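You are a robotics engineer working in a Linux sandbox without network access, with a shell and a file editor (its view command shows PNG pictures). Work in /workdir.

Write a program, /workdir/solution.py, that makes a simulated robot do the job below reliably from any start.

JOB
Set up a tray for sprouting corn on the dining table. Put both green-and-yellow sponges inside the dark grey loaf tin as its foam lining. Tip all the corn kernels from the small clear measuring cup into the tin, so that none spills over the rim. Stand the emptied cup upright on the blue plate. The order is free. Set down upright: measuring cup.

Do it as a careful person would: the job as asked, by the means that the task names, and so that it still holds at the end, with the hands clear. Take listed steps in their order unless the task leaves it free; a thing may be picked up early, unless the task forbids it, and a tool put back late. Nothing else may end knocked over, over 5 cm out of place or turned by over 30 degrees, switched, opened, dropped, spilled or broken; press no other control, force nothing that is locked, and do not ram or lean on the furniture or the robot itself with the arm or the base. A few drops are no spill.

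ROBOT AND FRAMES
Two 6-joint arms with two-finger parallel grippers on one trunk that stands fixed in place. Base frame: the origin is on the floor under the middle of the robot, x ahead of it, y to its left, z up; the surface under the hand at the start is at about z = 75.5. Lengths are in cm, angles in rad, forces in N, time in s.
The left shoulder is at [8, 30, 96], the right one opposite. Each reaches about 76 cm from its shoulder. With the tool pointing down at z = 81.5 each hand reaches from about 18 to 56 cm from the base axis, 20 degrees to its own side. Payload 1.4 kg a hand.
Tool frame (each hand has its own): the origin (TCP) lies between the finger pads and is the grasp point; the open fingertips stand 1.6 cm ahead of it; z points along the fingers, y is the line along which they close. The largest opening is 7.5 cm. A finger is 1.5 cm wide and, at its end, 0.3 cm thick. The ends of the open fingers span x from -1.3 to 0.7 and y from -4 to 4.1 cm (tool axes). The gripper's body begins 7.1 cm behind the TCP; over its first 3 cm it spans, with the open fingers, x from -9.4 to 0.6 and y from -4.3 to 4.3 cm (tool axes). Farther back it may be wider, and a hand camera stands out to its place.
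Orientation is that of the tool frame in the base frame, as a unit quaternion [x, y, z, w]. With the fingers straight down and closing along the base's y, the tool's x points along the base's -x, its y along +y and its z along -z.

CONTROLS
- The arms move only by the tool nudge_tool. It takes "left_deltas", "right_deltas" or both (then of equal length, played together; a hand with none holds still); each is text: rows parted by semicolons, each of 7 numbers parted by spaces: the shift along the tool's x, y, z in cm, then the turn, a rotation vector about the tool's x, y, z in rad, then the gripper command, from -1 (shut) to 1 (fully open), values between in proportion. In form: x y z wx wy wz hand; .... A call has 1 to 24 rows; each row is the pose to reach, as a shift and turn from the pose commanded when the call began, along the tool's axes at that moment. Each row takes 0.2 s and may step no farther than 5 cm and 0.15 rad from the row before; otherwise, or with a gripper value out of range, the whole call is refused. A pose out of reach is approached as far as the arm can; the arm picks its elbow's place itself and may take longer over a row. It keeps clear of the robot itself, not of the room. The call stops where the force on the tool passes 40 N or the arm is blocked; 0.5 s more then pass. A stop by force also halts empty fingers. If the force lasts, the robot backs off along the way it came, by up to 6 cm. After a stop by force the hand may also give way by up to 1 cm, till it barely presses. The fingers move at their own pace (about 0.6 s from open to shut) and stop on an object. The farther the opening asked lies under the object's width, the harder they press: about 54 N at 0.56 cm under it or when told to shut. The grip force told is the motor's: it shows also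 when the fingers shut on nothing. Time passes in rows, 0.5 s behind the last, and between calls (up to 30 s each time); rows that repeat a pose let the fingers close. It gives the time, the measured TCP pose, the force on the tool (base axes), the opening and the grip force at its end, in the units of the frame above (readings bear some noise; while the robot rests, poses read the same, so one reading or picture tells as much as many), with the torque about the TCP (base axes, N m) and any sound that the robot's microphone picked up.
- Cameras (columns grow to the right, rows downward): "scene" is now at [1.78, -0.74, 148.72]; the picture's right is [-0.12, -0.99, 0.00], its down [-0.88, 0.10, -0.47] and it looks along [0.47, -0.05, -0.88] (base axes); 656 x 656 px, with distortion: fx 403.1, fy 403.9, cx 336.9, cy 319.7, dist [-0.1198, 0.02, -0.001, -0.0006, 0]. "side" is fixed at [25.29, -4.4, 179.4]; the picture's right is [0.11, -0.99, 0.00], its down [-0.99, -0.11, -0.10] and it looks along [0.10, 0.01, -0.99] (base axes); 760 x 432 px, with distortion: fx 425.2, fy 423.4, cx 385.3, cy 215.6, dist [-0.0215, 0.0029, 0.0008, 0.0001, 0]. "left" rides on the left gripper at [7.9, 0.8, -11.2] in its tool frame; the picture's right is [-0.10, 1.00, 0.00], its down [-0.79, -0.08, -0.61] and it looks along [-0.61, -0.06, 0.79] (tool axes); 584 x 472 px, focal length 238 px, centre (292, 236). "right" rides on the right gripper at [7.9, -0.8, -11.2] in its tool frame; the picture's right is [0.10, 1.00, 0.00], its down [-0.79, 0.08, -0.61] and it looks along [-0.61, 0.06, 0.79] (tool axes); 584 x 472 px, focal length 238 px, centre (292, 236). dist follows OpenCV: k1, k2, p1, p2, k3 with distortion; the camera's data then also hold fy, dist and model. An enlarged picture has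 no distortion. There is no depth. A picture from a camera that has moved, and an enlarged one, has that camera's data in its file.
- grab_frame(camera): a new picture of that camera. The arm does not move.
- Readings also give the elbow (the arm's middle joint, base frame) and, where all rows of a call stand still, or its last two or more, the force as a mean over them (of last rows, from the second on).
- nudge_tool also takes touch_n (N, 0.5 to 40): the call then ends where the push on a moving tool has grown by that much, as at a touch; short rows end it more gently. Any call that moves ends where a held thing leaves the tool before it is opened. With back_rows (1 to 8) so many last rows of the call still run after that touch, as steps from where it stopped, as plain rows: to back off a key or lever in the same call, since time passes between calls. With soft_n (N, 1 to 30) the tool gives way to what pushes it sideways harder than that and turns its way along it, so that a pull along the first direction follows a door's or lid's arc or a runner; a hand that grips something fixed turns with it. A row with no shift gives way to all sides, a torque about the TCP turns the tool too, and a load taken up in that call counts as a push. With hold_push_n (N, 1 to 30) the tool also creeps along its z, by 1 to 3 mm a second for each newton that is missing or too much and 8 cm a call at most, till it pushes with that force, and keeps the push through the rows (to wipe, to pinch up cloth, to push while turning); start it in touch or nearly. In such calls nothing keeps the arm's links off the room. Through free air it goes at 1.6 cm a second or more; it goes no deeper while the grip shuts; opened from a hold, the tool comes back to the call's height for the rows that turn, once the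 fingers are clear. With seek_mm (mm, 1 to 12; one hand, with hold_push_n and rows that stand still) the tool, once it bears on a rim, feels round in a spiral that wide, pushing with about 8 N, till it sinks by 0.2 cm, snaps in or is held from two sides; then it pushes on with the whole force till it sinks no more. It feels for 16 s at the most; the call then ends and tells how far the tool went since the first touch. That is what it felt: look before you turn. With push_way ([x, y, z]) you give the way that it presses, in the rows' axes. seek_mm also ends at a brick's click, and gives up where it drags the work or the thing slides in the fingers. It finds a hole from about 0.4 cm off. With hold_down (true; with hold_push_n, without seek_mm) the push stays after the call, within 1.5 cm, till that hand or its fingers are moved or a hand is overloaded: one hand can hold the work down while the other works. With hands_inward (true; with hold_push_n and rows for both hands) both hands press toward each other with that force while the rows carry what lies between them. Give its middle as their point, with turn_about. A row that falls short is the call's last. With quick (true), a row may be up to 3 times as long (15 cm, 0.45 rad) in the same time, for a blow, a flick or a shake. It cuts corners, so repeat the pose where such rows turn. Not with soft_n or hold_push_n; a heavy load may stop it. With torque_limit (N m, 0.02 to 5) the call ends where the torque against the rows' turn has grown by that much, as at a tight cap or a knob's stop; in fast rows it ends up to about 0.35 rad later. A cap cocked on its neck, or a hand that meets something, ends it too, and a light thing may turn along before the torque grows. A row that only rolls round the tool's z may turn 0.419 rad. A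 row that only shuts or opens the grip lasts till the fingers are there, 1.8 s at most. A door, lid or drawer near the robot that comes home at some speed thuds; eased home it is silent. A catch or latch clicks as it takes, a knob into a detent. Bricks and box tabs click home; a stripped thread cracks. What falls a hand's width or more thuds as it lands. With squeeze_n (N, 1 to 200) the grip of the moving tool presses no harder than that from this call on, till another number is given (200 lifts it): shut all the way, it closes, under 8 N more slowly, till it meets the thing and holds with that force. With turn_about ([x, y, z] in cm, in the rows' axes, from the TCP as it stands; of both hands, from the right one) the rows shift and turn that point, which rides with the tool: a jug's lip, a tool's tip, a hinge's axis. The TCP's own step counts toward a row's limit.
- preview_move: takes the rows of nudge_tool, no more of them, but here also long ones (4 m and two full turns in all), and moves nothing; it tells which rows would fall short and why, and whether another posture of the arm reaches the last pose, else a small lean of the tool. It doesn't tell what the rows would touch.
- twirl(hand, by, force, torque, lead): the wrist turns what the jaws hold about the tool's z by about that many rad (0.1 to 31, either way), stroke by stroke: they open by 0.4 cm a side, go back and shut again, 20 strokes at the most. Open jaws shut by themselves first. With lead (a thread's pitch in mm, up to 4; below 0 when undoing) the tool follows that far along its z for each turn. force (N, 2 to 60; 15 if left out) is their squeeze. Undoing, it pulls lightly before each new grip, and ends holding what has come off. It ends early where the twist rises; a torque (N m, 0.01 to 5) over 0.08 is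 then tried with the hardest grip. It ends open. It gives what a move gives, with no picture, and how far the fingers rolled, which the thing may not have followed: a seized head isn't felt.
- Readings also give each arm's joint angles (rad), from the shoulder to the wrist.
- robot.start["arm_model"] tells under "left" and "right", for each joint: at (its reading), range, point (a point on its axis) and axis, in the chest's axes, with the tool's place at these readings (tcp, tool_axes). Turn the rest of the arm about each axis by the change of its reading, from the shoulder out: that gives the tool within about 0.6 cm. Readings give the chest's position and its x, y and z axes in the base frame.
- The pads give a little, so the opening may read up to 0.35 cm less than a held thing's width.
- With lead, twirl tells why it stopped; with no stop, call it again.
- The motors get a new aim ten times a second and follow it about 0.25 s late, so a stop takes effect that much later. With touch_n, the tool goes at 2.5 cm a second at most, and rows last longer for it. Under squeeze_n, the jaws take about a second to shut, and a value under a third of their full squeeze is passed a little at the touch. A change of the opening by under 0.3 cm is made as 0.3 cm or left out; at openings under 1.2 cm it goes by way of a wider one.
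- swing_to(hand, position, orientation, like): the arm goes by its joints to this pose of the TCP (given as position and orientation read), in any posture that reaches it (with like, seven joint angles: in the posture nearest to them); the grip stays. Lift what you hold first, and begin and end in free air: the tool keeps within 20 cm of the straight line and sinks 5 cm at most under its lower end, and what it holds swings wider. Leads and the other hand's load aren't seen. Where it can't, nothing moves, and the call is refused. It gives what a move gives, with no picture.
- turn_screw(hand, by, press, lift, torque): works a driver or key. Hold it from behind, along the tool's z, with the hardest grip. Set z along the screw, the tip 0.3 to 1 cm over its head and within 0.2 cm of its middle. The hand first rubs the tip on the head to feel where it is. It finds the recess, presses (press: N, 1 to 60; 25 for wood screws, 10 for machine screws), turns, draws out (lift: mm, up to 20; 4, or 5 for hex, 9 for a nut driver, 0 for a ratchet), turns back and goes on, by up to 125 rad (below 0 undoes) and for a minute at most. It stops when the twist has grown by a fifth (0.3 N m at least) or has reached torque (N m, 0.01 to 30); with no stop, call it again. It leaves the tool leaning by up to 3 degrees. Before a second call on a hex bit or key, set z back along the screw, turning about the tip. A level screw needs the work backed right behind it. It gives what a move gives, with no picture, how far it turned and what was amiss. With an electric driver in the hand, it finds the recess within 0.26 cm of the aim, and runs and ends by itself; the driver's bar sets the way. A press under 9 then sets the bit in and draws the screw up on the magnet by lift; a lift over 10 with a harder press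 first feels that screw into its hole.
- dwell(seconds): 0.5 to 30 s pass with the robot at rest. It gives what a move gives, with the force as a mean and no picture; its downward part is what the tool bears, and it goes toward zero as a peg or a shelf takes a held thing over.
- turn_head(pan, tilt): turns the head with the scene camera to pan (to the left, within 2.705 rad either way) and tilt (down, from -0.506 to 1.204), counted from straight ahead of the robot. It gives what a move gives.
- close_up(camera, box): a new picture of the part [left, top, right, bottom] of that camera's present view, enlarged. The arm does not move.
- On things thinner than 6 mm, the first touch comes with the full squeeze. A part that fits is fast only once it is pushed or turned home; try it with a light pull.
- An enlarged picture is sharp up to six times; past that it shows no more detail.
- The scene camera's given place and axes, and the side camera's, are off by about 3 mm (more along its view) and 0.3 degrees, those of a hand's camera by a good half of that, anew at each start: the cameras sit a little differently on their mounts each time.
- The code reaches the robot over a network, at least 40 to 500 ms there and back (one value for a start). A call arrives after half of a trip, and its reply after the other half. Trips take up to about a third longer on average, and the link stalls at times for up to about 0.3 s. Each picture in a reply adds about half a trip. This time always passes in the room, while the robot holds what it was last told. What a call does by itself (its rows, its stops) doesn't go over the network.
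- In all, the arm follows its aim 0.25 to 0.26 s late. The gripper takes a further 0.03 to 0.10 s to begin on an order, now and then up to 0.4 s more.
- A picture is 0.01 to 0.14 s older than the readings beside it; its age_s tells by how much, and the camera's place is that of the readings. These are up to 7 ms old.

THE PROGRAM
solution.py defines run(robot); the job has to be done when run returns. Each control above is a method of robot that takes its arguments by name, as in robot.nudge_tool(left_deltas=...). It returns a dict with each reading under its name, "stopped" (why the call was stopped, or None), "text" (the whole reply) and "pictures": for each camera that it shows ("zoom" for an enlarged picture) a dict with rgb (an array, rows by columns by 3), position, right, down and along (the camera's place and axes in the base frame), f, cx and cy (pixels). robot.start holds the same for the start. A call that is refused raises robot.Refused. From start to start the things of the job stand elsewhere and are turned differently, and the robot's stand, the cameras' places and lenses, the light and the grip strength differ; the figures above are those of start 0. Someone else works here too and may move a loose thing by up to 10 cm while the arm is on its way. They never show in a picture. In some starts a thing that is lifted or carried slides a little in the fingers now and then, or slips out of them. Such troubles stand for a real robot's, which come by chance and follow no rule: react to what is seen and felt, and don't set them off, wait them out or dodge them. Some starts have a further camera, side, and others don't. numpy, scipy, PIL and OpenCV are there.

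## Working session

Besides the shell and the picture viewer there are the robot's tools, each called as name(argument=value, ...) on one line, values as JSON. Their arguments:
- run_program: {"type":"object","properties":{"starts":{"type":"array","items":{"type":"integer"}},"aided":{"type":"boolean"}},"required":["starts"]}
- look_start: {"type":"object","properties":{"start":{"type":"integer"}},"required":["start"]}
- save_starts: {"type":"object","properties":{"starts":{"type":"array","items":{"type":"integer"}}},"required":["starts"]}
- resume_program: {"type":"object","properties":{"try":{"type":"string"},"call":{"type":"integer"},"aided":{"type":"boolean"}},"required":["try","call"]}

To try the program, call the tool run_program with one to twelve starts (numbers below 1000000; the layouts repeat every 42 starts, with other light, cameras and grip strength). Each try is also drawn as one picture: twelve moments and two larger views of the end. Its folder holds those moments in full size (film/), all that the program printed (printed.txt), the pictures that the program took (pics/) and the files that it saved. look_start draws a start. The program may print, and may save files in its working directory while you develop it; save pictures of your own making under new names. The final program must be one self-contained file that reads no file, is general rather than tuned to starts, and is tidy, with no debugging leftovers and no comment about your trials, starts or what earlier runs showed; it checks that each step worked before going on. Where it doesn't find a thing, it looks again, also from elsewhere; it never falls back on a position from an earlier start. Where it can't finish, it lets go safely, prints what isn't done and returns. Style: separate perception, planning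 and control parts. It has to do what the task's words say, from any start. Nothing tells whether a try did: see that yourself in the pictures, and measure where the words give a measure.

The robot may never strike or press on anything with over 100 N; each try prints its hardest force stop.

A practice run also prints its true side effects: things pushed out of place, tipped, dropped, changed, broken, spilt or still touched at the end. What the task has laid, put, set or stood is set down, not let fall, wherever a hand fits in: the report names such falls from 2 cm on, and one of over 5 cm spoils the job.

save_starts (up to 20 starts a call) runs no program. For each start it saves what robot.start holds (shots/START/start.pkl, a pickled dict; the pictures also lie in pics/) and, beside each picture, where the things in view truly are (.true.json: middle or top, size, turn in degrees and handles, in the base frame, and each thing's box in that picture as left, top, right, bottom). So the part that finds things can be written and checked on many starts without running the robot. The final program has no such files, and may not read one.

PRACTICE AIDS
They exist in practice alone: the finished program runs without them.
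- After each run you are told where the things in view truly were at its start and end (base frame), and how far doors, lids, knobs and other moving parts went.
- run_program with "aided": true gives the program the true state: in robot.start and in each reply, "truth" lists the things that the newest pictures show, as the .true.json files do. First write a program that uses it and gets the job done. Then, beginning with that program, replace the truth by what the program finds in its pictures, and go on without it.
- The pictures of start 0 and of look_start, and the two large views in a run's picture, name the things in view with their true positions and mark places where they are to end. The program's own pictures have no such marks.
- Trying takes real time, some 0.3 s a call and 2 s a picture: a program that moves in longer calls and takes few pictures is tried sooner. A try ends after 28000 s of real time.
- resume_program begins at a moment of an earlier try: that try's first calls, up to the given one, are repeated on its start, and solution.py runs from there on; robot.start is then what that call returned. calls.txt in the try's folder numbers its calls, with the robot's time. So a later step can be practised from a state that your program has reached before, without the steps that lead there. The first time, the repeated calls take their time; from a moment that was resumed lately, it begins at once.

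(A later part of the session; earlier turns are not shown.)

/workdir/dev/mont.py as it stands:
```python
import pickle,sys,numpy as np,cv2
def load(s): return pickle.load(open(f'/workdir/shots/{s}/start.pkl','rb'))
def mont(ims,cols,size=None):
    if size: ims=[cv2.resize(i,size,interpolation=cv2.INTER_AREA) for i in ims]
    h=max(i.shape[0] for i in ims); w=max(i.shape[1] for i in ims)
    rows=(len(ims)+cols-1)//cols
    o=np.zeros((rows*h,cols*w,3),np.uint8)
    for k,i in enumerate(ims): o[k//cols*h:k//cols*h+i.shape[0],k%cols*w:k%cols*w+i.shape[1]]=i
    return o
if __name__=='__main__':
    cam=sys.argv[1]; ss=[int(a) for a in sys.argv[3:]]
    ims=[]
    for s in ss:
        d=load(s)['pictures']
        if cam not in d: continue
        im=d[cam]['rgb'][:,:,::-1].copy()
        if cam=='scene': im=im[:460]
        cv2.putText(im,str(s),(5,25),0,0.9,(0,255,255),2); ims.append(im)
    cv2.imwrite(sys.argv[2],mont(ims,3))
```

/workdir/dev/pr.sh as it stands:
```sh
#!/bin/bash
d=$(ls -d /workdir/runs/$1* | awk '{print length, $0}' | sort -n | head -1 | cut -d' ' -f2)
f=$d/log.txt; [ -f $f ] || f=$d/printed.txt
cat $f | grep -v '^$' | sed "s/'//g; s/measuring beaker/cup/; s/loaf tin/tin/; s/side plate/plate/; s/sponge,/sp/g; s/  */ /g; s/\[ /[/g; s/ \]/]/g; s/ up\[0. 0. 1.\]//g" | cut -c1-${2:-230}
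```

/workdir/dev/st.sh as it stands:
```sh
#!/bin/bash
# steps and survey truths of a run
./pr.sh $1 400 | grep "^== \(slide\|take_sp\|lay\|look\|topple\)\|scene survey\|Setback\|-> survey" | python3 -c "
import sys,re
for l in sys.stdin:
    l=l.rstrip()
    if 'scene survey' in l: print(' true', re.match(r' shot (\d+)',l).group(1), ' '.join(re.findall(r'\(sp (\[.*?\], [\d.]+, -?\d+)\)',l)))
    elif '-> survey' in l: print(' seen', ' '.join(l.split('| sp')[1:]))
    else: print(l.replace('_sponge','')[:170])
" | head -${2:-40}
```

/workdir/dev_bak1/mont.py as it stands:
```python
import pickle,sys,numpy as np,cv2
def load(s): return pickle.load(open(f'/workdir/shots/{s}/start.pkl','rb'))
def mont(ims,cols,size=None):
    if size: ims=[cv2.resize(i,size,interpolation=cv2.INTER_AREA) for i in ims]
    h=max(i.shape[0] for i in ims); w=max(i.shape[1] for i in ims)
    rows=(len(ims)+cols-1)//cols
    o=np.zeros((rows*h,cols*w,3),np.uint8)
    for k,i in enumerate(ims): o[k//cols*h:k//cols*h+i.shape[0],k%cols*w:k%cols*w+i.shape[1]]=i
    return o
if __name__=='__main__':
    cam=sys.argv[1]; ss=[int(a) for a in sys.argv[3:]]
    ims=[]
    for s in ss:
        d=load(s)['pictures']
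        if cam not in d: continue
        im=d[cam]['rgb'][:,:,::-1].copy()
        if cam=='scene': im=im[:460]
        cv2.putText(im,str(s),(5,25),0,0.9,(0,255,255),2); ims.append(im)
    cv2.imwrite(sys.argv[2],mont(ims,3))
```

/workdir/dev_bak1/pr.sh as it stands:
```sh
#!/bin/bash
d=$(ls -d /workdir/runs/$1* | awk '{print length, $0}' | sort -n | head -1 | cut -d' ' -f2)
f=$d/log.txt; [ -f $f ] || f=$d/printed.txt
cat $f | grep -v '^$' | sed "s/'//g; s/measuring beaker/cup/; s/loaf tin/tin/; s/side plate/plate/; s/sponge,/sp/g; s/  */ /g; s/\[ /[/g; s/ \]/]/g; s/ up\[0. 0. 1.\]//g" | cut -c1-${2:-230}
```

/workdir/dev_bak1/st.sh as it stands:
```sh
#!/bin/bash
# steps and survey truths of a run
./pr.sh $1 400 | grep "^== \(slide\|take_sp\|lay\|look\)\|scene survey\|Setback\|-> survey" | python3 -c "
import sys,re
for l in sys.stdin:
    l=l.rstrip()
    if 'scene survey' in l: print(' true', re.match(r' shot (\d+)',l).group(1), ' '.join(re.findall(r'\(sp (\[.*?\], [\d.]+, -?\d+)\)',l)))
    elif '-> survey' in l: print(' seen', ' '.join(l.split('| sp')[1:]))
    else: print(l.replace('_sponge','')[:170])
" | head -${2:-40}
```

run_program(starts=[45,47,60,66,67,68,82,54], aided=true)

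```text
start 45: the program ran to its end; ended at 274 s after 157 calls; force stops 0; side effects: sponge was let fall 3 cm into its place; picture: runs/026_start45/film.png
truly, at the start (base frame, cm): sponge middle [43.9, -4.3, 77.1]; loaf tin middle [62.9, -10.0, 79.0], turned -139.0 degrees; sponge middle [75.3, 6.6, 77.1]; measuring beaker middle [52.1, -26.0, 79.3], turned 178.0 degrees; side plate middle [33.9, -18.4, 76.6], turned -135.0 degrees; salt shaker middle [62.8, -35.5, 81.5], turned -135.0 degrees; pepper shaker middle [66.5, -39.1, 81.5], turned -135.0 degrees; serving turntable middle [72.1, -29.7, 77.7], turned to -0.0 degrees (shut 0.0, open 360.0)
truly, at the end (base frame, cm): sponge middle [59.9, -12.7, 78.0]; loaf tin middle [62.9, -10.0, 79.0], turned -139.0 degrees; sponge middle [66.0, -7.2, 78.0]; measuring beaker middle [33.6, -17.6, 79.8], turned -179.0 degrees; side plate middle [33.9, -18.4, 76.6], turned -135.0 degrees
truly, parts that move: serving turntable turns from 0 (shut) to 360 (open) degrees: -0 at the start, -0 to -0 on the way, -0 at the end
take lay release slide slide take lay release take_cup pour stand_cup

start 47: the program ran to its end; ended at 271 s after 170 calls; force stops 0; side effects: sponge was let fall 3 cm into its place; picture: runs/026_start47/film.png
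truly, at the start (base frame, cm): sponge middle [58.4, -7.2, 77.1]; loaf tin middle [57.0, -24.0, 79.0], turned -180.0 degrees; sponge middle [77.5, -29.1, 77.1]; measuring beaker middle [40.4, -27.7, 79.3], turned 94.0 degrees; side plate middle [31.0, -12.0, 76.6], turned -180.0 degrees; salt shaker middle [39.3, -44.5, 81.5], turned 180.0 degrees; pepper shaker middle [39.3, -49.7, 81.5], turned 180.0 degrees; serving turntable middle [50.0, -47.0, 77.7], turned to -0.0 degrees (shut 0.0, open 360.0)
truly, at the end (base frame, cm): sponge middle [52.8, -24.1, 78.1]; loaf tin middle [57.0, -24.1, 79.0], turned 180.0 degrees; sponge middle [62.1, -24.4, 77.5]; measuring beaker middle [31.2, -11.3, 79.8], turned 156.0 degrees; side plate middle [31.0, -12.0, 76.6], turned -180.0 degrees
truly, parts that move: serving turntable turns from 0 (shut) to 360 (open) degrees: -0 at the start, -0 to -0 on the way, -0 at the end
slide take lay release slide slide take lay release take_cup pour stand_cup

start 60: the program ran to its end; ended at 336 s after 214 calls; force stops 1, the hardest at 45 N; side effects: sponge was let fall 3 cm into its place; picture: runs/026_start60/film.png
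truly, at the start (base frame, cm): sponge middle [45.5, 5.7, 77.1]; loaf tin middle [66.7, -3.3, 79.0], turned -134.0 degrees; sponge middle [79.8, 16.8, 77.1]; measuring beaker middle [50.8, -23.0, 79.3], turned 12.0 degrees; side plate middle [29.1, -13.6, 76.6], turned 39.0 degrees; salt shaker middle [59.3, -32.0, 81.5], turned -135.0 degrees; pepper shaker middle [62.9, -35.6, 81.5], turned -135.0 degrees; serving turntable middle [68.6, -26.2, 77.7], turned to -0.0 degrees (shut 0.0, open 360.0)
truly, at the end (base frame, cm): sponge middle [62.5, -7.7, 77.5]; loaf tin middle [66.5, -3.4, 79.0], turned -134.0 degrees; sponge middle [67.9, -1.8, 78.1]; measuring beaker middle [29.4, -13.4, 79.8], turned 46.0 degrees; side plate middle [29.1, -13.6, 76.6], turned 39.0 degrees
truly, parts that move: serving turntable turns from 0 (shut) to 360 (open) degrees: -0 at the start, -0 to -0 on the way, -0 at the end
take lay release slide slide take lay release topple slide take_cup pour stand_cup !! the right arm was stopped: stopped in row 3 (right hand): the force on the tool passed its limit at 45 N (the readings are from after the stop); the commanded pose is now the measured one. let_go take_cup pour stand_cup

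start 66: the program ran to its end; ended at 474 s after 378 calls; force stops 0; side effects: none; picture: runs/026_start66/film.png
truly, at the start (base frame, cm): sponge middle [60.2, -8.9, 77.1]; loaf tin middle [57.0, -24.0, 79.0], turned -180.0 degrees; sponge middle [79.1, -32.9, 77.1]; measuring beaker middle [38.9, -31.6, 79.3], turned 127.0 degrees; side plate middle [30.6, -10.2, 76.6], turned 174.0 degrees; salt shaker middle [39.3, -44.5, 81.5], turned 180.0 degrees; pepper shaker middle [39.3, -49.7, 81.5], turned 180.0 degrees; serving turntable middle [50.0, -47.0, 77.7], turned to -0.0 degrees (shut 0.0, open 360.0)
truly, at the end (base frame, cm): sponge middle [61.4, -24.0, 78.0]; loaf tin middle [57.0, -24.0, 79.0], turned -180.0 degrees; sponge middle [69.8, -44.0, 77.1]; measuring beaker middle [30.1, -10.9, 79.8], turned 130.0 degrees; side plate middle [30.6, -10.2, 76.6], turned 174.0 degrees
truly, parts that move: serving turntable turns from 0 (shut) to 360 (open) degrees: -0 at the start, -0 to -0 on the way, -0 at the end
take lay release slide slide take !! the fingers did not get round a sponge. let_go take !! the fingers did not get round a sponge. let_go take !! the fingers did not get round a sponge. let_go take !! the fingers did not get round a sponge. let_go take !! the fingers did not get round a sponge. let_go take !! the fingers did not get round a sponge. let_go take !! the fingers did not get round a sponge. let_go take !! the fingers did not get round a sponge. let_go take !! the fingers did not get round a sponge. let_go take !! the fingers did not get round a sponge. let_go take !! the fingers did not get round a sponge. let_go take_cup pour stand_cup Not done: a sponge is not in the tin.

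start 67: the program ran to its end; ended at 384 s after 194 calls; force stops 0; side effects: none; picture: runs/026_start67/film.png
truly, at the start (base frame, cm): sponge middle [58.3, -6.2, 77.1]; loaf tin middle [57.0, -24.0, 79.0], turned -180.0 degrees; sponge middle [76.1, -36.6, 77.1]; measuring beaker middle [39.0, -33.8, 79.3], turned -32.0 degrees; side plate middle [31.0, -12.0, 76.6], turned -180.0 degrees; salt shaker middle [39.3, -44.5, 81.5], turned 180.0 degrees; pepper shaker middle [39.3, -49.7, 81.5], turned 180.0 degrees; serving turntable middle [50.0, -47.0, 77.7], turned to -0.0 degrees (shut 0.0, open 360.0)
truly, at the end (base frame, cm): sponge middle [52.6, -24.0, 78.1]; loaf tin middle [57.0, -24.0, 79.0], turned -180.0 degrees; sponge middle [61.1, -24.1, 77.5]; measuring beaker middle [31.2, -11.5, 79.8], turned -15.0 degrees; side plate middle [31.0, -12.0, 76.6], turned -180.0 degrees
truly, parts that move: serving turntable turns from 0 (shut) to 360 (open) degrees: -0 at the start, -0 to -0 on the way, -0 at the end
slide take lay release slide slide slide take lay release take_cup pour stand_cup

start 68: the program ran to its end; ended at 194 s after 138 calls; force stops 0; side effects: none; picture: runs/026_start68/film.png
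truly, at the start (base frame, cm): sponge middle [40.0, 9.7, 77.1]; loaf tin middle [63.0, 2.1, 79.0], turned -141.0 degrees; sponge middle [74.2, 18.9, 77.1]; measuring beaker middle [46.6, -20.7, 79.3], turned 7.0 degrees; side plate middle [26.6, -9.5, 76.6], turned 136.0 degrees; salt shaker middle [55.7, -28.5, 81.5], turned -135.0 degrees; pepper shaker middle [59.4, -32.1, 81.5], turned -135.0 degrees; serving turntable middle [65.1, -22.6, 77.7], turned to -0.0 degrees (shut 0.0, open 360.0)
truly, at the end (base frame, cm): sponge middle [59.7, -0.8, 78.1]; loaf tin middle [63.1, 2.0, 79.0], turned -142.0 degrees; sponge middle [66.6, 4.8, 78.0]; measuring beaker middle [26.7, -7.4, 79.8], turned 51.0 degrees; side plate middle [26.6, -9.5, 76.6], turned 136.0 degrees
truly, parts that move: serving turntable turns from 0 (shut) to 360 (open) degrees: -0 at the start, -0 to -0 on the way, -0 at the end
take lay release slide take lay release take_cup pour stand_cup

start 82: the program ran to its end; ended at 232 s after 147 calls; force stops 0; side effects: sponge was let fall 2 cm into its place; picture: runs/026_start82/film.png
truly, at the start (base frame, cm): sponge middle [45.1, -1.8, 77.1]; loaf tin middle [60.8, -8.5, 79.0], turned -135.0 degrees; sponge middle [77.6, 3.6, 77.1]; measuring beaker middle [48.2, -21.1, 79.3], turned -19.0 degrees; side plate middle [31.8, -16.4, 76.6], turned 41.0 degrees; salt shaker middle [62.8, -35.5, 81.5], turned -135.0 degrees; pepper shaker middle [66.5, -39.1, 81.5], turned -135.0 degrees; serving turntable middle [72.1, -29.7, 77.7], turned to -0.0 degrees (shut 0.0, open 360.0)
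truly, at the end (base frame, cm): sponge middle [57.5, -11.8, 78.1]; loaf tin middle [60.8, -8.5, 79.0], turned -135.0 degrees; sponge middle [63.7, -5.5, 78.1]; measuring beaker middle [31.0, -16.9, 79.8], turned -24.0 degrees; side plate middle [31.8, -16.4, 76.6], turned 41.0 degrees
truly, parts that move: serving turntable turns from 0 (shut) to 360 (open) degrees: -0 at the start, -0 to -0 on the way, -0 at the end
take lay release slide slide take lay release take_cup pour stand_cup

start 54: the program ran to its end; ended at 27 s after 20 calls; force stops 0; side effects: spare sponge is still touched; picture: runs/026_start54/film.png
truly, at the start (base frame, cm): sponge middle [45.6, 5.7, 77.1]; loaf tin middle [57.3, -4.9, 79.0], turned -135.0 degrees; sponge middle [77.1, 15.2, 77.1]; measuring beaker middle [48.1, -21.4, 79.3], turned 84.0 degrees; side plate middle [30.3, -15.5, 76.6], turned 57.0 degrees; salt shaker middle [59.3, -32.0, 81.5], turned -135.0 degrees; pepper shaker middle [62.9, -35.6, 81.5], turned -135.0 degrees; serving turntable middle [68.6, -26.2, 77.7], turned to -0.0 degrees (shut 0.0, open 360.0)
truly, at the end (base frame, cm): sponge middle [45.7, 5.7, 77.1]; loaf tin middle [57.3, -4.9, 79.0], turned -135.0 degrees; sponge middle [77.1, 15.2, 77.1]; measuring beaker middle [48.1, -21.4, 79.3], turned 84.0 degrees; side plate middle [30.3, -15.5, 76.6], turned 57.0 degrees; serving turntable middle [68.6, -26.2, 77.7], turned to -0.0 degrees (shut 0.0, open 360.0); salt shaker middle [59.3, -32.0, 81.5], turned -135.0 degrees; juice glass middle [88.4, 10.6, 80.0], turned -135.0 degrees
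truly, parts that move: serving turntable turns from 0 (shut) to 360 (open) degrees: -0 at the start, -0 to -0 on the way, -0 at the end
take !! the left arm was stopped: stopped in row 1 (left hand): the held thing left the tool; the commanded pose is now the measured one. let_go CRASH ValueError('`rotations` must be a sequence of at least 2 rotations.')
```

```bash
cd /workdir/dev; ./pr.sh 026_start54 260 | grep -v "fits" | tail -32 | cut -c1-230
```

```text
 raise Setback(f"the {self.side} arm was stopped: {reply[stopped]}")
<run_path>.Setback: the left arm was stopped: stopped in row 1 (left hand): the held thing left the tool; the commanded pose is now the measured one
During handling of the above exception, another exception occurred:
Traceback (most recent call last):
 File "solution.py", line 1895, in run
 try: _run0(Spy(robot))
 ~~~~~^^^^^^^^^^^^
 File "solution.py", line 1813, in run
 Job(robot).do()
 ~~~~~~~~~~~~~^^
 File "solution.py", line 1558, in do
 self.let_go()
 ~~~~~~~~~~~^^
 File "solution.py", line 1865, in f
 r = f0(self, *a, **k)
 File "solution.py", line 1603, in let_go
 arm.retrace()
 ~~~~~~~~~~~^^
 File "solution.py", line 1490, in retrace
 self.move(*(poses[::-1] for poses in self.trail[::-1]))
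 ~~~~~~~~~^^^^^^^^^^^^^^^^^^^^^^^^^^^^^^^^^^^^^^^^^^^^^^
 File "solution.py", line 1444, in move
 self._play(rows_along(self.chain, Pose.chain([self.aim, *parts]), *pace))
 ~~~~~~~~~~^^^^^^^^^^^^^^^^^^^^^^^^^^^^^^^^^^^^^^^^^^^^^^^^^^^
 File "solution.py", line 1394, in rows_along
 q = chain.attainable(poses_along(path, lengths, np.linspace(0, 1, 2 + int(8 * lengths.sum()))))
 ~~~~~~~~~~~^^^^^^^^^^^^^^^^^^^^^^^^^^^^^^^^^^^^^^^^^^^^^^^^^^^^^^^^^^^^^^
 File "solution.py", line 1388, in poses_along
 return Pose(at, Slerp(progress, Rotation.from_matrix(path.axes))(stops).as_matrix())
 ~~~~~^^^^^^^^^^^^^^^^^^^^^^^^^^^^^^^^^^^^^^^^^^^
 File "scipy/spatial/transform/_rotation.pyx", line 3764, in scipy.spatial.transform._rotation.Slerp.__init__
ValueError: `rotations` must be a sequence of at least 2 rotations.
```

```bash
cd /workdir/dev; ./st.sh 026_start66 16;  ./pr.sh 026_start66 260 | awk '/== take_sp/{n++} n==2' | grep -v "shot" | head -36 | cut -c1-190
```

```text
 true 3 [60.2, -8.9, 77.1], 78.7, -145 [79.1, -32.9, 77.1], 78.7, 128
 seen  [59.36 -8.84 77.1] yaw34   [77.92 -32.67 77.1] yaw127
== take ([59.36 -8.84 77.1] yaw34, [59.36 -8.84 78.56] yaw-143 up[0.39 0.17 -0.9])
== lay ([-1.03 0.13 1.08] yaw180 up[-0.37 -0.09 -0.92])
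 true 18 [61.4, -24.0, 78.0], 79.7, 89 [79.1, -32.9, 77.1], 78.7, 128
 seen  [60.78 -23.99 77.73] yaw89 up[-0.09 0.03 1.]   [77.92 -32.67 77.1] yaw127
== slide ([77.92 -32.67 77.1] yaw127, Slide above=True from [78.04 -31.22 79.58] to [68.06 -35.34 79.58] end [68.67 -36.49 77.1] yaw127)
 true 25 [61.4, -24.0, 78.0], 79.7, 89 [70.8, -37.3, 77.1], 78.7, 134
 seen  [69.71 -37.03 77.1] yaw133   [60.78 -23.99 77.73] yaw89 up[-0.09 0.03 1.]
== slide ([69.71 -37.03 77.1] yaw133, Slide above=True from [69.24 -35.03 79.95] to [66.91 -42.48 79.95] end [67.63 -43.72 77.1] yaw133)
 true 31 [61.4, -24.0, 78.0], 79.7, 89 [69.8, -44.0, 77.1], 78.7, -50
 seen  [60.79 -23.98 77.72] yaw89 up[-0.09 0.03 1.]   [68.67 -43.72 77.1] yaw130
== take ([68.67 -43.72 77.1] yaw130, [68.67 -43.72 78.42] yaw125 up[0.5 -0.5 -0.7])
Setback: the fingers did not get round a sponge.
 true 44 [61.4, -24.0, 78.0], 79.7, 89 [69.8, -44.0, 77.1], 78.7, 131
 seen  [60.78 -23.99 77.72] yaw89 up[-0.09 0.03 1.]   [68.65 -43.7 77.1] yaw130
== take_sponge ([68.67 -43.72 77.1] yaw130, [68.67 -43.72 78.42] yaw125 up[0.5 -0.5 -0.7])
 t112.1 right n1 at[27.47 -44.62 133.1] off[0.02 0.06 0.02] [0.1 -0.1 -0.] F[0.4 2.1 -0.1] w7.45 gf0.0 room0.64
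 t116.6 right n19 at[68.83 -43.89 86.04] off[0.16 -0.17 1.12] [0.1 -1.1 0.] F[2.1 -0.3 1.9] w7.45 gf0.0 room0.13
 fits [(0.99, 0.87), (1.0, 0.74)]
 -> sponge (0.2s) seen [69.24 -43.73 76.28] yaw133 up[0.06 -0.02 1.] upright [69.84 -43.88 76.32] shift [1.17 -0.17 -0.78] moved False
 t118.6 right n5 at[68.56 -43.75 80.55] off[0.25 -0.24 1.37] [-0.2 -1.4 -0.5] F[2.6 -0.1 0.9] w7.45 gf0.1 room0.07
 fits [(0.92, 1.0), (0.84, 1.0)]
 -> sponge (0.2s) seen [69.9 -43.92 76.02] yaw133 up[0.07 -0.01 1.] upright [70.2 -43.97 76.12] shift [1.53 -0.25 -0.98] moved False
 t120.1 right n2 at[68.29 -43.58 78.98] off[0.06 -0.1 0.25] [-0.1 -0.3 -0.4] F[-1.8 0.8 -0.4] w7.45 gf0.5 room0.07
 fits [(0.9, 0.85), (0.8, 0.85)]
 -> sponge (0.2s) seen [70.22 -43.93 75.98] yaw133 up[0.07 -0. 1.] upright [70.41 -43.94 76.12] shift [1.74 -0.22 -0.98] moved False
 t121.7 right n3 at[68.54 -43.57 79.4] off[-0.08 0.01 -0.4] [0.1 0.2 -0.5] F[-4.4 0.7 -0.6] w7.45 gf0.0 room0.07
 fits [(0.91, 0.88), (0.81, 0.89)]
 -> sponge (0.1s) seen [70.22 -43.87 76.03] yaw134 up[0.07 -0. 1.] upright [70.45 -43.88 76.16] shift [1.78 -0.16 -0.94] moved False
 t123.1 right n2 at[68.75 -43.64 80.52] off[0.05 -0.02 0.05] [0. -0.2 -0.7] F[5.9 -1. -1.3] w7.45 gf0.0 room0.07
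 fits [(0.92, 1.0), (0.84, 1.0)]
 -> sponge (0.2s) seen [70.06 -43.93 76.1] yaw133 up[0.07 -0. 1.] upright [70.36 -43.94 76.2] shift [1.68 -0.22 -0.9] moved False
 t124.5 right n2 at[68.69 -43.75 80.58] off[0.08 -0.08 0.49] [-0.3 -0.4 -0.4] F[0. 0.2 -0.2] w7.45 gf0.1 room0.07
 fits [(0.92, 1.0), (0.84, 1.0)]
 -> sponge (0.1s) seen [69.96 -43.98 76.08] yaw133 up[0.07 -0. 1.] upright [70.27 -44. 76.18] shift [1.59 -0.28 -0.92] moved False
 t125.9 right n2 at[68.49 -43.62 80.02] off[-0.02 0.05 0.39] [-0.4 -0.2 0.3] F[-10.9 0.7 0.5] w7.45 gf0.0 room0.07
 fits [(0.92, 1.0), (0.84, 1.0)]
 -> sponge (0.2s) seen [69.93 -43.98 76.03] yaw133 up[0.07 -0.01 1.] upright [70.2 -44. 76.14] shift [1.52 -0.29 -0.96] moved False
 t127.4 right n2 at[68.64 -43.71 80.17] off[0.21 0.08 0.48] [-0.1 -0.3 0.4] F[3.5 0.3 0.5] w7.45 gf0.1 room0.07
 fits [(0.92, 1.0), (0.84, 1.0)]
 -> sponge (0.2s) seen [69.88 -44.07 76.] yaw133 up[0.07 -0.01 1.] upright [70.17 -44.09 76.1] shift [1.49 -0.38 -1.] moved False
 t128.8 right n2 at[68.44 -43.73 79.8] off[0.03 0.21 0.21] [0. 0. 0.4] F[0. 0.7 1.2] w7.45 gf0.0 room0.07
 fits [(0.91, 0.95), (0.83, 0.95)]
 -> sponge (0.2s) seen [69.98 -44.09 76.03] yaw133 up[0.07 -0.01 1.] upright [70.23 -44.12 76.15] shift [1.56 -0.4 -0.95] moved False
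Setback: the fingers did not get round a sponge.
== let_go ()
 t131.1 right n6 at[66.26 -43.25 85.13] off[-0.23 0.05 -1.17] [0.1 0.9 0.1] F[-7.2 0.4 -2.7] w7.45 gf0.0 room0.24
 t135.4 right n18 at[27.53 -44.73 133.09] off[0.08 -0.05 0.01] [0. -0.2 -0.3] F[0. 0.9 -2.6] w7.45 gf0.1 room0.64
 -> survey (1.1s) tin [56.49 -23.86 75.5] yaw0 | plate [29.98 -10.02 75.5] yaw-0 | cup [38.15 -31.35 75.5] yaw-0 corn True | sp [60.78 -23.99 77.72] yaw89 up[-0.09 0.03 1.] | sp [68.65 -43.7
```

```bash
cd /workdir/dev; ./st.sh 026_start60 30;  ./pr.sh 026_start60 260 | awk '/== lay_sp/{n++} /== topple/{n=9} n==2' | grep -v "shot\|fits" | head -36 | cut -c1-200
```

```text
 true 3 [45.5, 5.7, 77.1], 78.7, -34 [79.8, 16.8, 77.1], 78.7, 66
 seen  [80.1 16.15 77.1] yaw66   [45.72 5.06 77.1] yaw146
== take ([45.72 5.06 77.1] yaw146, [43.24 6.76 78.19] yaw146 up[0.63 -0.43 -0.64])
== lay ([-1.16 -0. 3.25] yaw0 up[-0.77 -0. -0.64])
 true 18 [62.7, -7.6, 77.5], 79.1, -134 [79.8, 16.8, 77.1], 78.7, 66
 seen  [80.1 16.14 77.1] yaw66   [63. -8.33 77.6] yaw45 up[-0. 0.03 1.]
== slide ([80.1 16.14 77.1] yaw66, Slide above=True from [78.93 15.11 79.5] to [70.49 21.85 79.5] end [72.28 22.38 77.1] yaw66)
 true 25 [62.7, -7.6, 77.5], 79.1, -134 [72.2, 23.2, 77.1], 78.7, 63
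 seen  [72.48 22.53 77.1] yaw63   [63. -8.33 77.6] yaw45 up[-0. 0.03 1.]
== slide ([72.48 22.53 77.1] yaw63, Slide above=False from [68.39 19.03 78.2] to [68.88 27.15 78.2] end [74.69 26.89 77.1] yaw13)
 true 32 [62.7, -7.6, 77.5], 79.1, -134 [74.2, 26.6, 77.1], 78.7, 4
 seen  [74.52 26.01 77.1] yaw3   [63. -8.33 77.6] yaw45 up[-0. 0.03 1.]
== take ([74.52 26.01 77.1] yaw3, [72.52 25.9 78.19] yaw-177 up[0.76 0.04 -0.64])
== lay ([-0.25 0. 2.37] yaw180 up[-0.78 0. -0.63])
 true 48 [62.7, -7.6, 77.5], 79.1, -134 [69.5, -1.2, 79.7], 83.6, -44
 seen  [68.96 -1.99 80.79] yaw133 up[-0.45 0.41 0.79]   [63.03 -8.31 77.6] yaw45 up[0.01 0.03 1.]
== topple ()
== slide ([68.96 -1.99 80.79] yaw133 up[-0.45 0.41 0.79], Slide above=True from [66.94 -1.24 83.01] to [62.09 -6.5 83.01] end [64.65 -6.66 77.9] yaw137)
 true 54 [62.5, -7.7, 77.5], 79.1, 46 [67.9, -1.8, 78.1], 80.2, 137
 seen  [69.04 -2.73 77.59] yaw140 up[-0.08 -0.08 0.99]   [62.88 -8.39 77.59] yaw46 up[-0.02 0.02 1.]
Setback: the right arm was stopped: stopped in row 3 (right hand): the force on the tool passed its limit at 45 N (the readings are from after the stop); the commanded po
 true 66 [62.5, -7.7, 77.5], 79.1, 46 [67.9, -1.8, 78.1], 80.2, 137
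 seen  [69.01 -2.7 77.59] yaw139 up[-0.08 -0.05 1.]   [63.1 -8.18 77.57] yaw46 up[-0.02 0.02 1.]
 true 79 [62.5, -7.7, 77.5], 79.1, 46 [67.9, -1.8, 78.1], 80.2, 137
 seen  [69.03 -2.72 77.58] yaw140 up[-0.08 -0.06 0.99]   [63.13 -8.18 77.57] yaw46 up[0.01 -0.01 1.]
== lay_sponge ([-0.25 0. 2.37] yaw180 up[-0.78 0. -0.63])
 t131.8 left n14 at[68.15 0.39 90.91] off[-0.04 0.32 0.36] [-0.3 0. 0.8] F[-5. 2.4 -0.4] w4.91 gf3.8 room0.16
 -> held_sponge (0.1s) [0.41 0. 2.62] yaw180 up[-0.8 0. -0.6]
 -> tin (0.1s) seen [66.79 -3.88 76.11] yaw45 up[0.01 0.02 1.] upright [66.94 -3.58 76.01] shift [-0.22 0.42 0.51] moved False
 t133.6 left n3 at[68.14 0.16 89.26] off[0.05 0.08 0.85] [0.1 -0.4 0.7] F[6.2 -2.2 1.8] w4.91 gf3.9 room0.24
 -> tin (0.1s) seen [66.69 -3.71 76.11] yaw45 up[0.01 0.02 1.] upright [66.84 -3.4 76.01] shift [-0.32 0.61 0.51] moved False
 t135.1 left n3 at[67.7 0.37 86.39] off[-0.2 -0.14 -0.23] [0.4 0.3 -0.1] F[-7.9 3.4 0.1] w4.91 gf4.0 room0.36
 -> tin (0.1s) None
 -> held_sponge (0.1s) [0.32 0. 2.66] yaw180 up[-0.8 0. -0.6]
 t137.0 left n4 at[67.93 0.52 85.2] off[-0.15 -0.26 0.51] [0.1 -0.2 -0.5] F[3. -0.9 1.2] w4.91 gf4.1 room0.45
 t138.6 left n5 at[68.14 0.51 83.27] off[0.1 -0.4 1.59] [-0.5 -1.3 -0.4] F[-0.2 -0.3 2.7] w4.91 gf3.8 room0.49
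== release_sponge ([0.32 0. 2.66] yaw180 up[-0.8 0. -0.6])
 t139.7 left n2 at[68.13 0.51 83.26] off[0.09 -0.4 1.58] [-0.5 -1.3 -0.4] F[0. 0.1 2.3] w4.91 gf4.2 room0.49
 t140.7 left n1 at[68.05 0.56 82.56] off[0.01 -0.35 0.88] [-0.3 -0.7 -0.5] F[-2.6 0.7 0.7] w7.02 gf0.1 room0.49
 t142.2 left n5 at[67.64 0.61 82.82] off[-0.41 0.05 -1.54] [0.7 1.4 -0.2] F[3. -1.6 -2.9] w7.02 gf0.0 room0.46
 t143.2 left n1 at[67.68 0.65 82.84] off[-0.37 0.09 -1.52] [0.5 1.3 -0.2] F[3.7 -1.3 -2.4] w7.51 gf0.1 room0.46
 t145.4 left n8 at[67.44 0.67 88.26] off[-0.24 0.02 -1.58] [0.4 0.9 -0.] F[0.2 0.1 -2.3] w7.51 gf0.0 room0.28
 -> sponge_in_hand (0.0s) False
 t151.8 left n25 at[27.58 44.8 133.21] off[0.12 0.14 0.12] [0.6 -0. -0.3] F[1.7 -1.3 0.] w7.51 gf0.0 room0.64
 -> survey (2.5s) tin [67.18 -4.01 75.5] yaw45 | plate [29.05 -14.11 75.5] yaw-0 | cup [50.98 -23.79 75.5] yaw1 corn True | sp [68.96 -1.99 80.79] yaw133 up[-0.45 0.41 0.79] | sp [63.03 -8.31 77.6] ya
```

```bash
cd /workdir/dev; ./pr.sh 026_start60 260 | awk '/== stand_cup/{n++} n==1' | grep -v "fits" | head -30 | cut -c1-200;  head -30 ../runs/026_start54/log.txt | grep -v "shot\|fits" | tail -16 | cut -c1-200
```

```text
== stand_cup ([-0.3 0. 5.3] yaw180 up[0.88 0. -0.47])
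 shot 62 right held_cup [(sp [62.5, -7.7, 77.5], 79.1, 46), (tin, [66.5, -3.4, 79.0], 0, -134.0), (sp [67.9, -1.8, 78.1], 80.2, 137), (cup, [64.2, -9.5, 89.1], 2, 27.0), (plate, [29.1, -13.6, 76.6], 0
 -> held_cup (0.2s) [4.64 0.06 2.93] yaw-180 up[-0.87 -0.01 -0.5]
 t227.5 right n17 at[29.3 -14.54 90.21] off[0.23 -0.02 -0.09] [-0.5 0.1 -0.3] F[2.8 0.6 0.1] w4.72 gf11.6 room0.28
 shot 63 right plate [(sp [62.5, -7.7, 77.5], 79.1, 46), (tin, [66.5, -3.4, 79.0], 0, -134.0), (sp [67.9, -1.8, 78.1], 80.2, 137), (cup, [29.6, -13.7, 89.0], 1, 46.0), (plate, [29.1, -13.6, 76.6], 0, 
 -> plate (0.1s) seen [28.72 -13.39 75.46] yaw0 up[0.01 -0.02 1.] upright [28.89 -13.74 75.43] shift [-0.22 0.48 -0.07] moved False
 t229.3 right n5 at[28.8 -14.15 85.6] off[0.18 -0.13 0.18] [-0.6 -0.7 -0.3] F[-0.5 -2. 4.] w4.72 gf11.1 room0.25
 shot 64 right plate [(sp [62.5, -7.7, 77.5], 79.1, 46), (tin, [66.5, -3.4, 79.0], 0, -134.0), (sp [67.9, -1.8, 78.1], 80.2, 137), (cup, [29.2, -13.4, 84.4], 2, 46.0), (plate, [29.1, -13.6, 76.6], 0, 
 -> plate (0.1s) seen [28.68 -13.34 75.41] yaw0 up[0.02 -0.03 1.] upright [28.84 -13.61 75.39] shift [-0.27 0.61 -0.11] moved False
 shot 65 right held_cup [(sp [62.5, -7.7, 77.5], 79.1, 46), (tin, [66.5, -3.4, 79.0], 0, -134.0), (sp [67.9, -1.8, 78.1], 80.2, 137), (cup, [29.2, -13.4, 84.4], 2, 46.0), (plate, [29.1, -13.6, 76.6], 
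 -> held_cup (0.2s) [5.39 -0.24 1.23] yaw-179 up[-0.97 0.01 -0.24]
 t233.1 right n13 at[28.64 -13.46 82.77] off[0.15 -0.11 0.13] [-0.8 0.1 -0.4] F[-0.8 -0.8 5.4] w4.72 gf11.4 room0.00
 t234.3 right n3 at[29.07 -13.48 82.81] off[0.58 -0.13 0.97] [-0.3 1.1 -1.5] F[-6.5 -0.7 25.3] w4.72 gf11.2 room0.00
 TEXT right joints allow a turn about the tools z of: [2.967, -1.396] / stops so far: 1, the hardest at 45 N / stopped in row 3 (right hand): the force on the tool passed its limit at 45 N (the readin
 t235.7 right n3 at[29.38 -13.63 82.92] off[0. 0. 0.] [0. 0. 0.] F[-0.8 1.2 6.9] w4.72 gf11.3 room0.03
Setback: the right arm was stopped: stopped in row 3 (right hand): the force on the tool passed its limit at 45 N (the readings are from after the stop); the commanded pose is now the measured one.
== let_go ()
 t256.1 right n89 at[50.15 -23.19 80.95] off[0.06 0.21 0.3] [-0.7 -1.1 0.7] F[-6.6 2.6 2.] w4.7 gf10.2 room0.32
 t257.5 right n1 at[50.13 -23.14 80.98] off[0.04 0.26 0.33] [-0.5 -0.9 0.6] F[-0.9 0.4 -0.3] w7.48 gf0.0 room0.32
 t259.1 right n5 at[49.76 -22.88 86.8] off[-0.37 0.26 -0.68] [-0.1 0.1 0.3] F[-1.6 -0.4 -3.6] w7.48 gf0.0 room0.33
 t265.5 right n26 at[26.93 -44.48 132.83] off[-0.53 0.22 -0.26] [-0.4 -1.1 1.2] F[1.6 1.6 1.4] w7.48 gf0.0 room0.64
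 shot 66 scene survey [(sp [62.5, -7.7, 77.5], 79.1, 46), (tin, [66.5, -3.4, 79.0], 0, -134.0), (sp [67.9, -1.8, 78.1], 80.2, 137), (cup, [50.8, -21.9, 79.3], 0, 25.0), (plate, [29.1, -13.6, 76.6], 0,
 shot 67 zoom survey 
 shot 68 zoom survey 
 -> survey (2.3s) tin [66.98 -4.05 75.5] yaw45 | plate [29.06 -14.12 75.5] yaw0 | cup [50.95 -22.75 75.5] yaw-0 corn True | sp [69.01 -2.7 77.59] yaw139 up[-0.08 -0.05 1.] | sp [63.1 -8.18 77.57] yaw4
== take_cup ([-0.3 0. 5.3] yaw180 up[0.88 0. -0.47], [50.95 -22.75 75.5] yaw68)
 t275.1 right n27 at[50.9 -22.88 90.58] off[0.06 0.15 0.78] [-0.4 -1.8 0.7] F[-1.5 0.7 1.] w7.48 gf0.1 room0.29
 shot 69 right cup [(sp [62.5, -7.7, 77.5], 79.1, 46), (tin, [66.5, -3.4, 79.0], 0, -134.0), (sp [67.9, -1.8, 78.1], 80.2, 137), (cup, [50.8, -21.9, 79.3], 0, 25.0), (plate, [29.1, -13.6, 76.6], 0, 39
 -> cup (0.1s) seen [50.34 -22.33 75.9] yaw67 up[0.01 -0.01 1.] upright [50.43 -22.49 75.89] shift [-0.52 0.26 0.39] moved False
 t276.7 right n4 at[50.44 -22.77 86.1] off[0.18 0.14 0.69] [-0.8 -2.1 1.] F[-0.8 -1.5 1.3] w7.48 gf0.1 room0.28
 t5.4 left n18 at[ 27.45  44.9  132.71] off[-0.02  0.21 -0.37] [-0.7  1.  -0.2] F[-0.6  1.6  0.9] w7.49 gf0.1 room0.64
 t9.7 right n18 at[ 27.74 -44.73 132.59] off[ 0.27 -0.06 -0.49] [0.6 0.8 0.3] F[ 1.4  2.1 -4.5] w7.49 gf0.1 room0.64
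   -> survey (1.1s) tin [58.07 -4.92 75.5 ] yaw45 up[0. 0. 1.] | plate [ 30.81 -15.65  75.5 ] yaw-0 up[0. 0. 1.] | cup [ 48.74 -21.4   75.5 ] yaw1 up[0. 0. 1.] corn True | sp [77.63 15.48 77.1 ] yaw87
== take_sponge ([46.04  5.71 77.1 ] yaw138 up[0. 0. 1.], [46.04  5.71 78.31] yaw138 up[ 0.48 -0.43 -0.77])
 t17.9 left n23 at[46.19  5.64 85.76] off[ 0.15 -0.07  0.95] [-0.5 -0.6  0. ] F[ 2.4 -1.4  1.8] w7.49 gf0.1 room1.13
   -> sponge (0.1s) seen [45.55  4.93 77.73] yaw139 up[-0.03  0.04  1.  ] upright [45.32  5.26 77.73] shift [-0.71 -0.45  0.63] moved False
 t19.9 left n4 at[45.47  5.35 81.31] off[0.3  0.02 0.51] [-0.  -0.8 -0.1] F[0.3 0.  2.2] w7.49 gf0.1 room1.02
   -> sponge (0.1s) seen [45.37  4.92 77.63] yaw139 up[-0.04  0.05  1.  ] upright [45.21  5.1  77.62] shift [-0.83 -0.61  0.52] moved False
 t21.5 left n2 at[44.91  5.13 80.92] off[ 0.    0.05 -0.2 ] [ 0.3  0.3 -0.3] F[ 2.8 -0.8 -0.2] w7.49 gf0.0 room0.99
   -> sponge (0.1s) seen [45.38  4.91 77.73] yaw139 up[-0.05  0.05  1.  ] upright [45.22  5.07 77.7 ] shift [-0.82 -0.64  0.6 ] moved False
 t23.2 left n3 at[45.47  4.97 80.96] off[ 0.25 -0.05  0.65] [-0.5 -0.5 -0.2] F[1.6 0.5 1.7] w7.49 gf0.1 room0.97
   -> sponge (0.1s) seen [45.41  4.94 77.65] yaw139 up[-0.05  0.05  1.  ] upright [45.24  5.11 77.66] shift [-0.8  -0.6   0.56] moved False
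 t25.2 left n4 at[45.11  5.06 78.79] off[ 0.12 -0.1   0.57] [-0.5  0.  -0.3] F[-0.5  1.1  1.7] w7.49 gf0.0 room0.97
```

```bash
cd /workdir/dev; sed -n 31,48p ../runs/026_start54/log.txt | grep -v "fits" | cut -c1-260; cat lg.py; python3 lg.py 026_start60 3 520 62,63,65,45,46,47
```

```text
   -> sponge (0.1s) seen [45.35  4.96 77.58] yaw139 up[-0.05  0.05  1.  ] upright [45.29  5.02 77.57] shift [-0.75 -0.69  0.47] moved False
   TEXT left joints allow a turn about the tool's z of: [1.92, -2.269] / stopped in row 1 (left hand): the held thing left the tool; the commanded pose is now the measured one
 t27.3 left n1 at[45.24  5.   78.88] off[0. 0. 0.] [0. 0. 0.] F[0.8 0.8 0.1] w4.91 gf5.3 room0.97
Setback: the left arm was stopped: stopped in row 1 (left hand): the held thing left the tool; the commanded pose is now the measured one.
== let_go ()
Traceback (most recent call last):
  File "solution.py", line 1555, in do
    step()
    ~~~~^^
  File "solution.py", line 1628, in advance_sponge
    return self.lay_sponge(arm, self.take_sponge(arm, sponge, plan))
                                ~~~~~~~~~~~~~~~~^^^^^^^^^^^^^^^^^^^
  File "solution.py", line 1865, in f
    r = f0(self, *a, **k)
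  File "solution.py", line 1678, in take_sponge
    arm.set_jaws(SPONGE_PINCH)
    ~~~~~~~~~~~~^^^^^^^^^^^^^^
  File "solution.py", line 1482, in set_jaws
import sys,pickle,glob,cv2,numpy as np
from mont import mont
def log(run):
    L=pickle.load(open(sorted(glob.glob(f'/workdir/runs/{run}*'),key=len)[0]+'/log.pkl','rb'))
    for e in L:
        if 'jpg' in e['pic']: e['pic']['rgb']=cv2.imdecode(np.frombuffer(e['pic'].pop('jpg'),np.uint8),1)
    return L
if __name__=='__main__':
    L=log(sys.argv[1]); cols=int(sys.argv[2]); size=int(sys.argv[3]); ims=[]
    for k in (map(int,sys.argv[4].split(',')) if len(sys.argv)>4 else range(len(L))):
        im=L[k]['pic']['rgb'][:,:,::-1].copy(); s=size/im.shape[1]; im=cv2.resize(im,None,fx=s,fy=s,interpolation=cv2.INTER_AREA)
        cv2.putText(im,f"{k} {L[k]['tag']}",(4,16),0,.55,(0,255,255),1); ims.append(im)
    cv2.imwrite('/tmp/a.png',mont(ims,cols))
```

View /tmp/a.png

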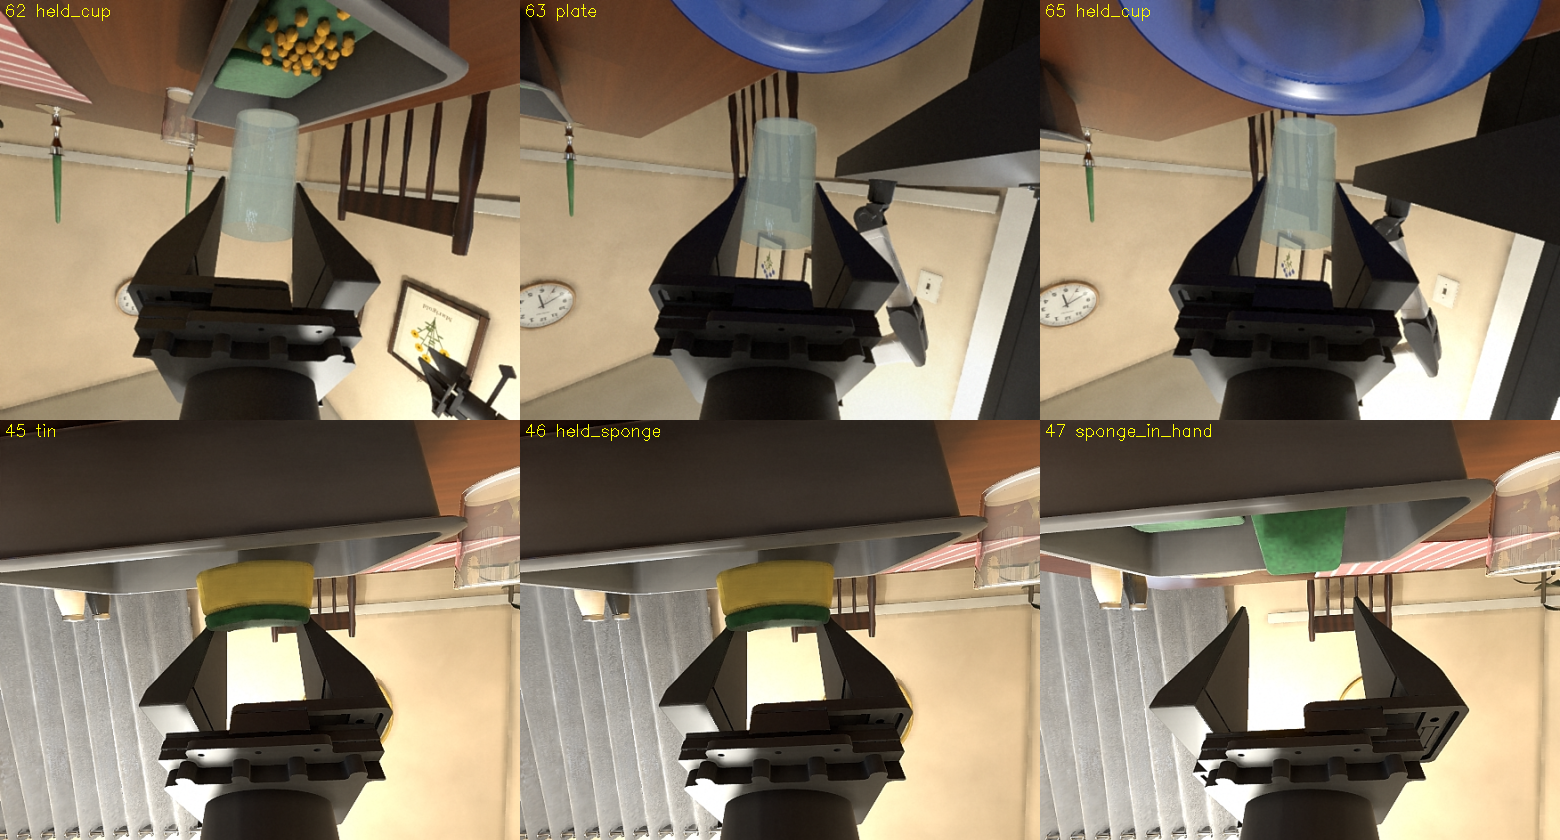

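```bash
cd /workdir/dev; cat t27.py; cat replay.py | head -40
```

```text
from replay import *
import glob,os
runs=[os.path.basename(os.path.dirname(p)) for p in sorted(glob.glob('/workdir/runs/01[1-5]*/log.pkl'))]
for run in runs:
    L=log(run)
    for k,e in enumerate(L):
        if e['tag']!='tin' or len(e['args'][1])<50: continue
        side=e['cam']; 
        if not any(x['tag']=='held_sponge' for x in L[max(k-2,0):k]): continue
        R=Replay(L,k); arm=R.arm[side]
        known=Pose(*e['args'][2]); load=e['args'][1]
        s=R.tin(arm,load,known)
        j=max(i for i in range(k) if L[i]['tag']=='held_sponge')
        R.k=k; held=R.held_sponge(arm,Pose(*L[j]['args'][1]))
        tt=[t for t in e['truth'] if t['name']=='loaf tin']; sp=[t for t in e['truth'] if t['name']=='sponge' and t['centre'][2]>82]
        if s is None or held is None or not tt or not sp: print(run,k,'none',s is None,held is None,len(tt),len(sp)); continue
        T=Pose.flat(*tt[0]['centre'][:2],TABLE,deg(tt[0]['yaw']))
        if T.axes[:,0]@s.seen.axes[:,0]<0: T=T@Pose.flat(0,0,0,np.pi)
        est=s.seen.inv()@arm.tool@held; tru=T.inner(np.array(sp[0]['centre']))
        out=unit(T.inv().axes@(T.at-arm.chain.root))
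        sg=np.array([np.sign(out[0]),np.sign(out[1]),1])
        print(run,k,'pitch%.0f'%np.degrees(np.arccos(-arm.tool.axes[2,2])),'w',arm.opening,'true',tru*sg,'err',(est.at-tru)*sg,'yaw%.0f'%np.degrees(wrap(est.yaw,np.pi)),'top',round(sp[0]['top_z']-sp[0]['centre'][2],1))
from offline import *
from lg import log
PL=planners()
class FakeArm:
    def __init__(s,side,d): s.side=side; s.tool=Pose(*d['tool']); s.q=d['q']; s.opening=d['opening']; s.chain=PL[side].chain; s.planner=PL[side]
class Replay(Eyes):
    """Eyes that replay a log from entry k on; close-ups are cut out of the last scene picture when the log has none that fits."""
    def __init__(s,L,k):
        s.L,s.k=L,k; e=L[k]; s.gains=e['gains']; s.arms=[FakeArm(n,d) for n,d in e['arms'].items()]; s.head=(0,0); s.robot=s; s.arm={a.side:a for a in s.arms}
    def grab(s,camera):
        while s.L[s.k]['cam']!=camera: s.k+=1
        s.k+=1; return s.L[s.k-1]['pic']
    def turn_head(s,**k): pass
    def close_view(s,view,point,size=210):
        k=s.k
        while k<len(s.L) and s.L[k]['cam']=='zoom':
            v=s.head_view(s.L[k]['pic'])
            if (np.abs(v.project(point)-328)<250).all(): return v
            k+=1
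        print('no zoom for',point); return view
def world_at(L,k):
    e=Replay(L,k); v=e.head_view(); return map_table(v,e.add_missing(World(),v))
```

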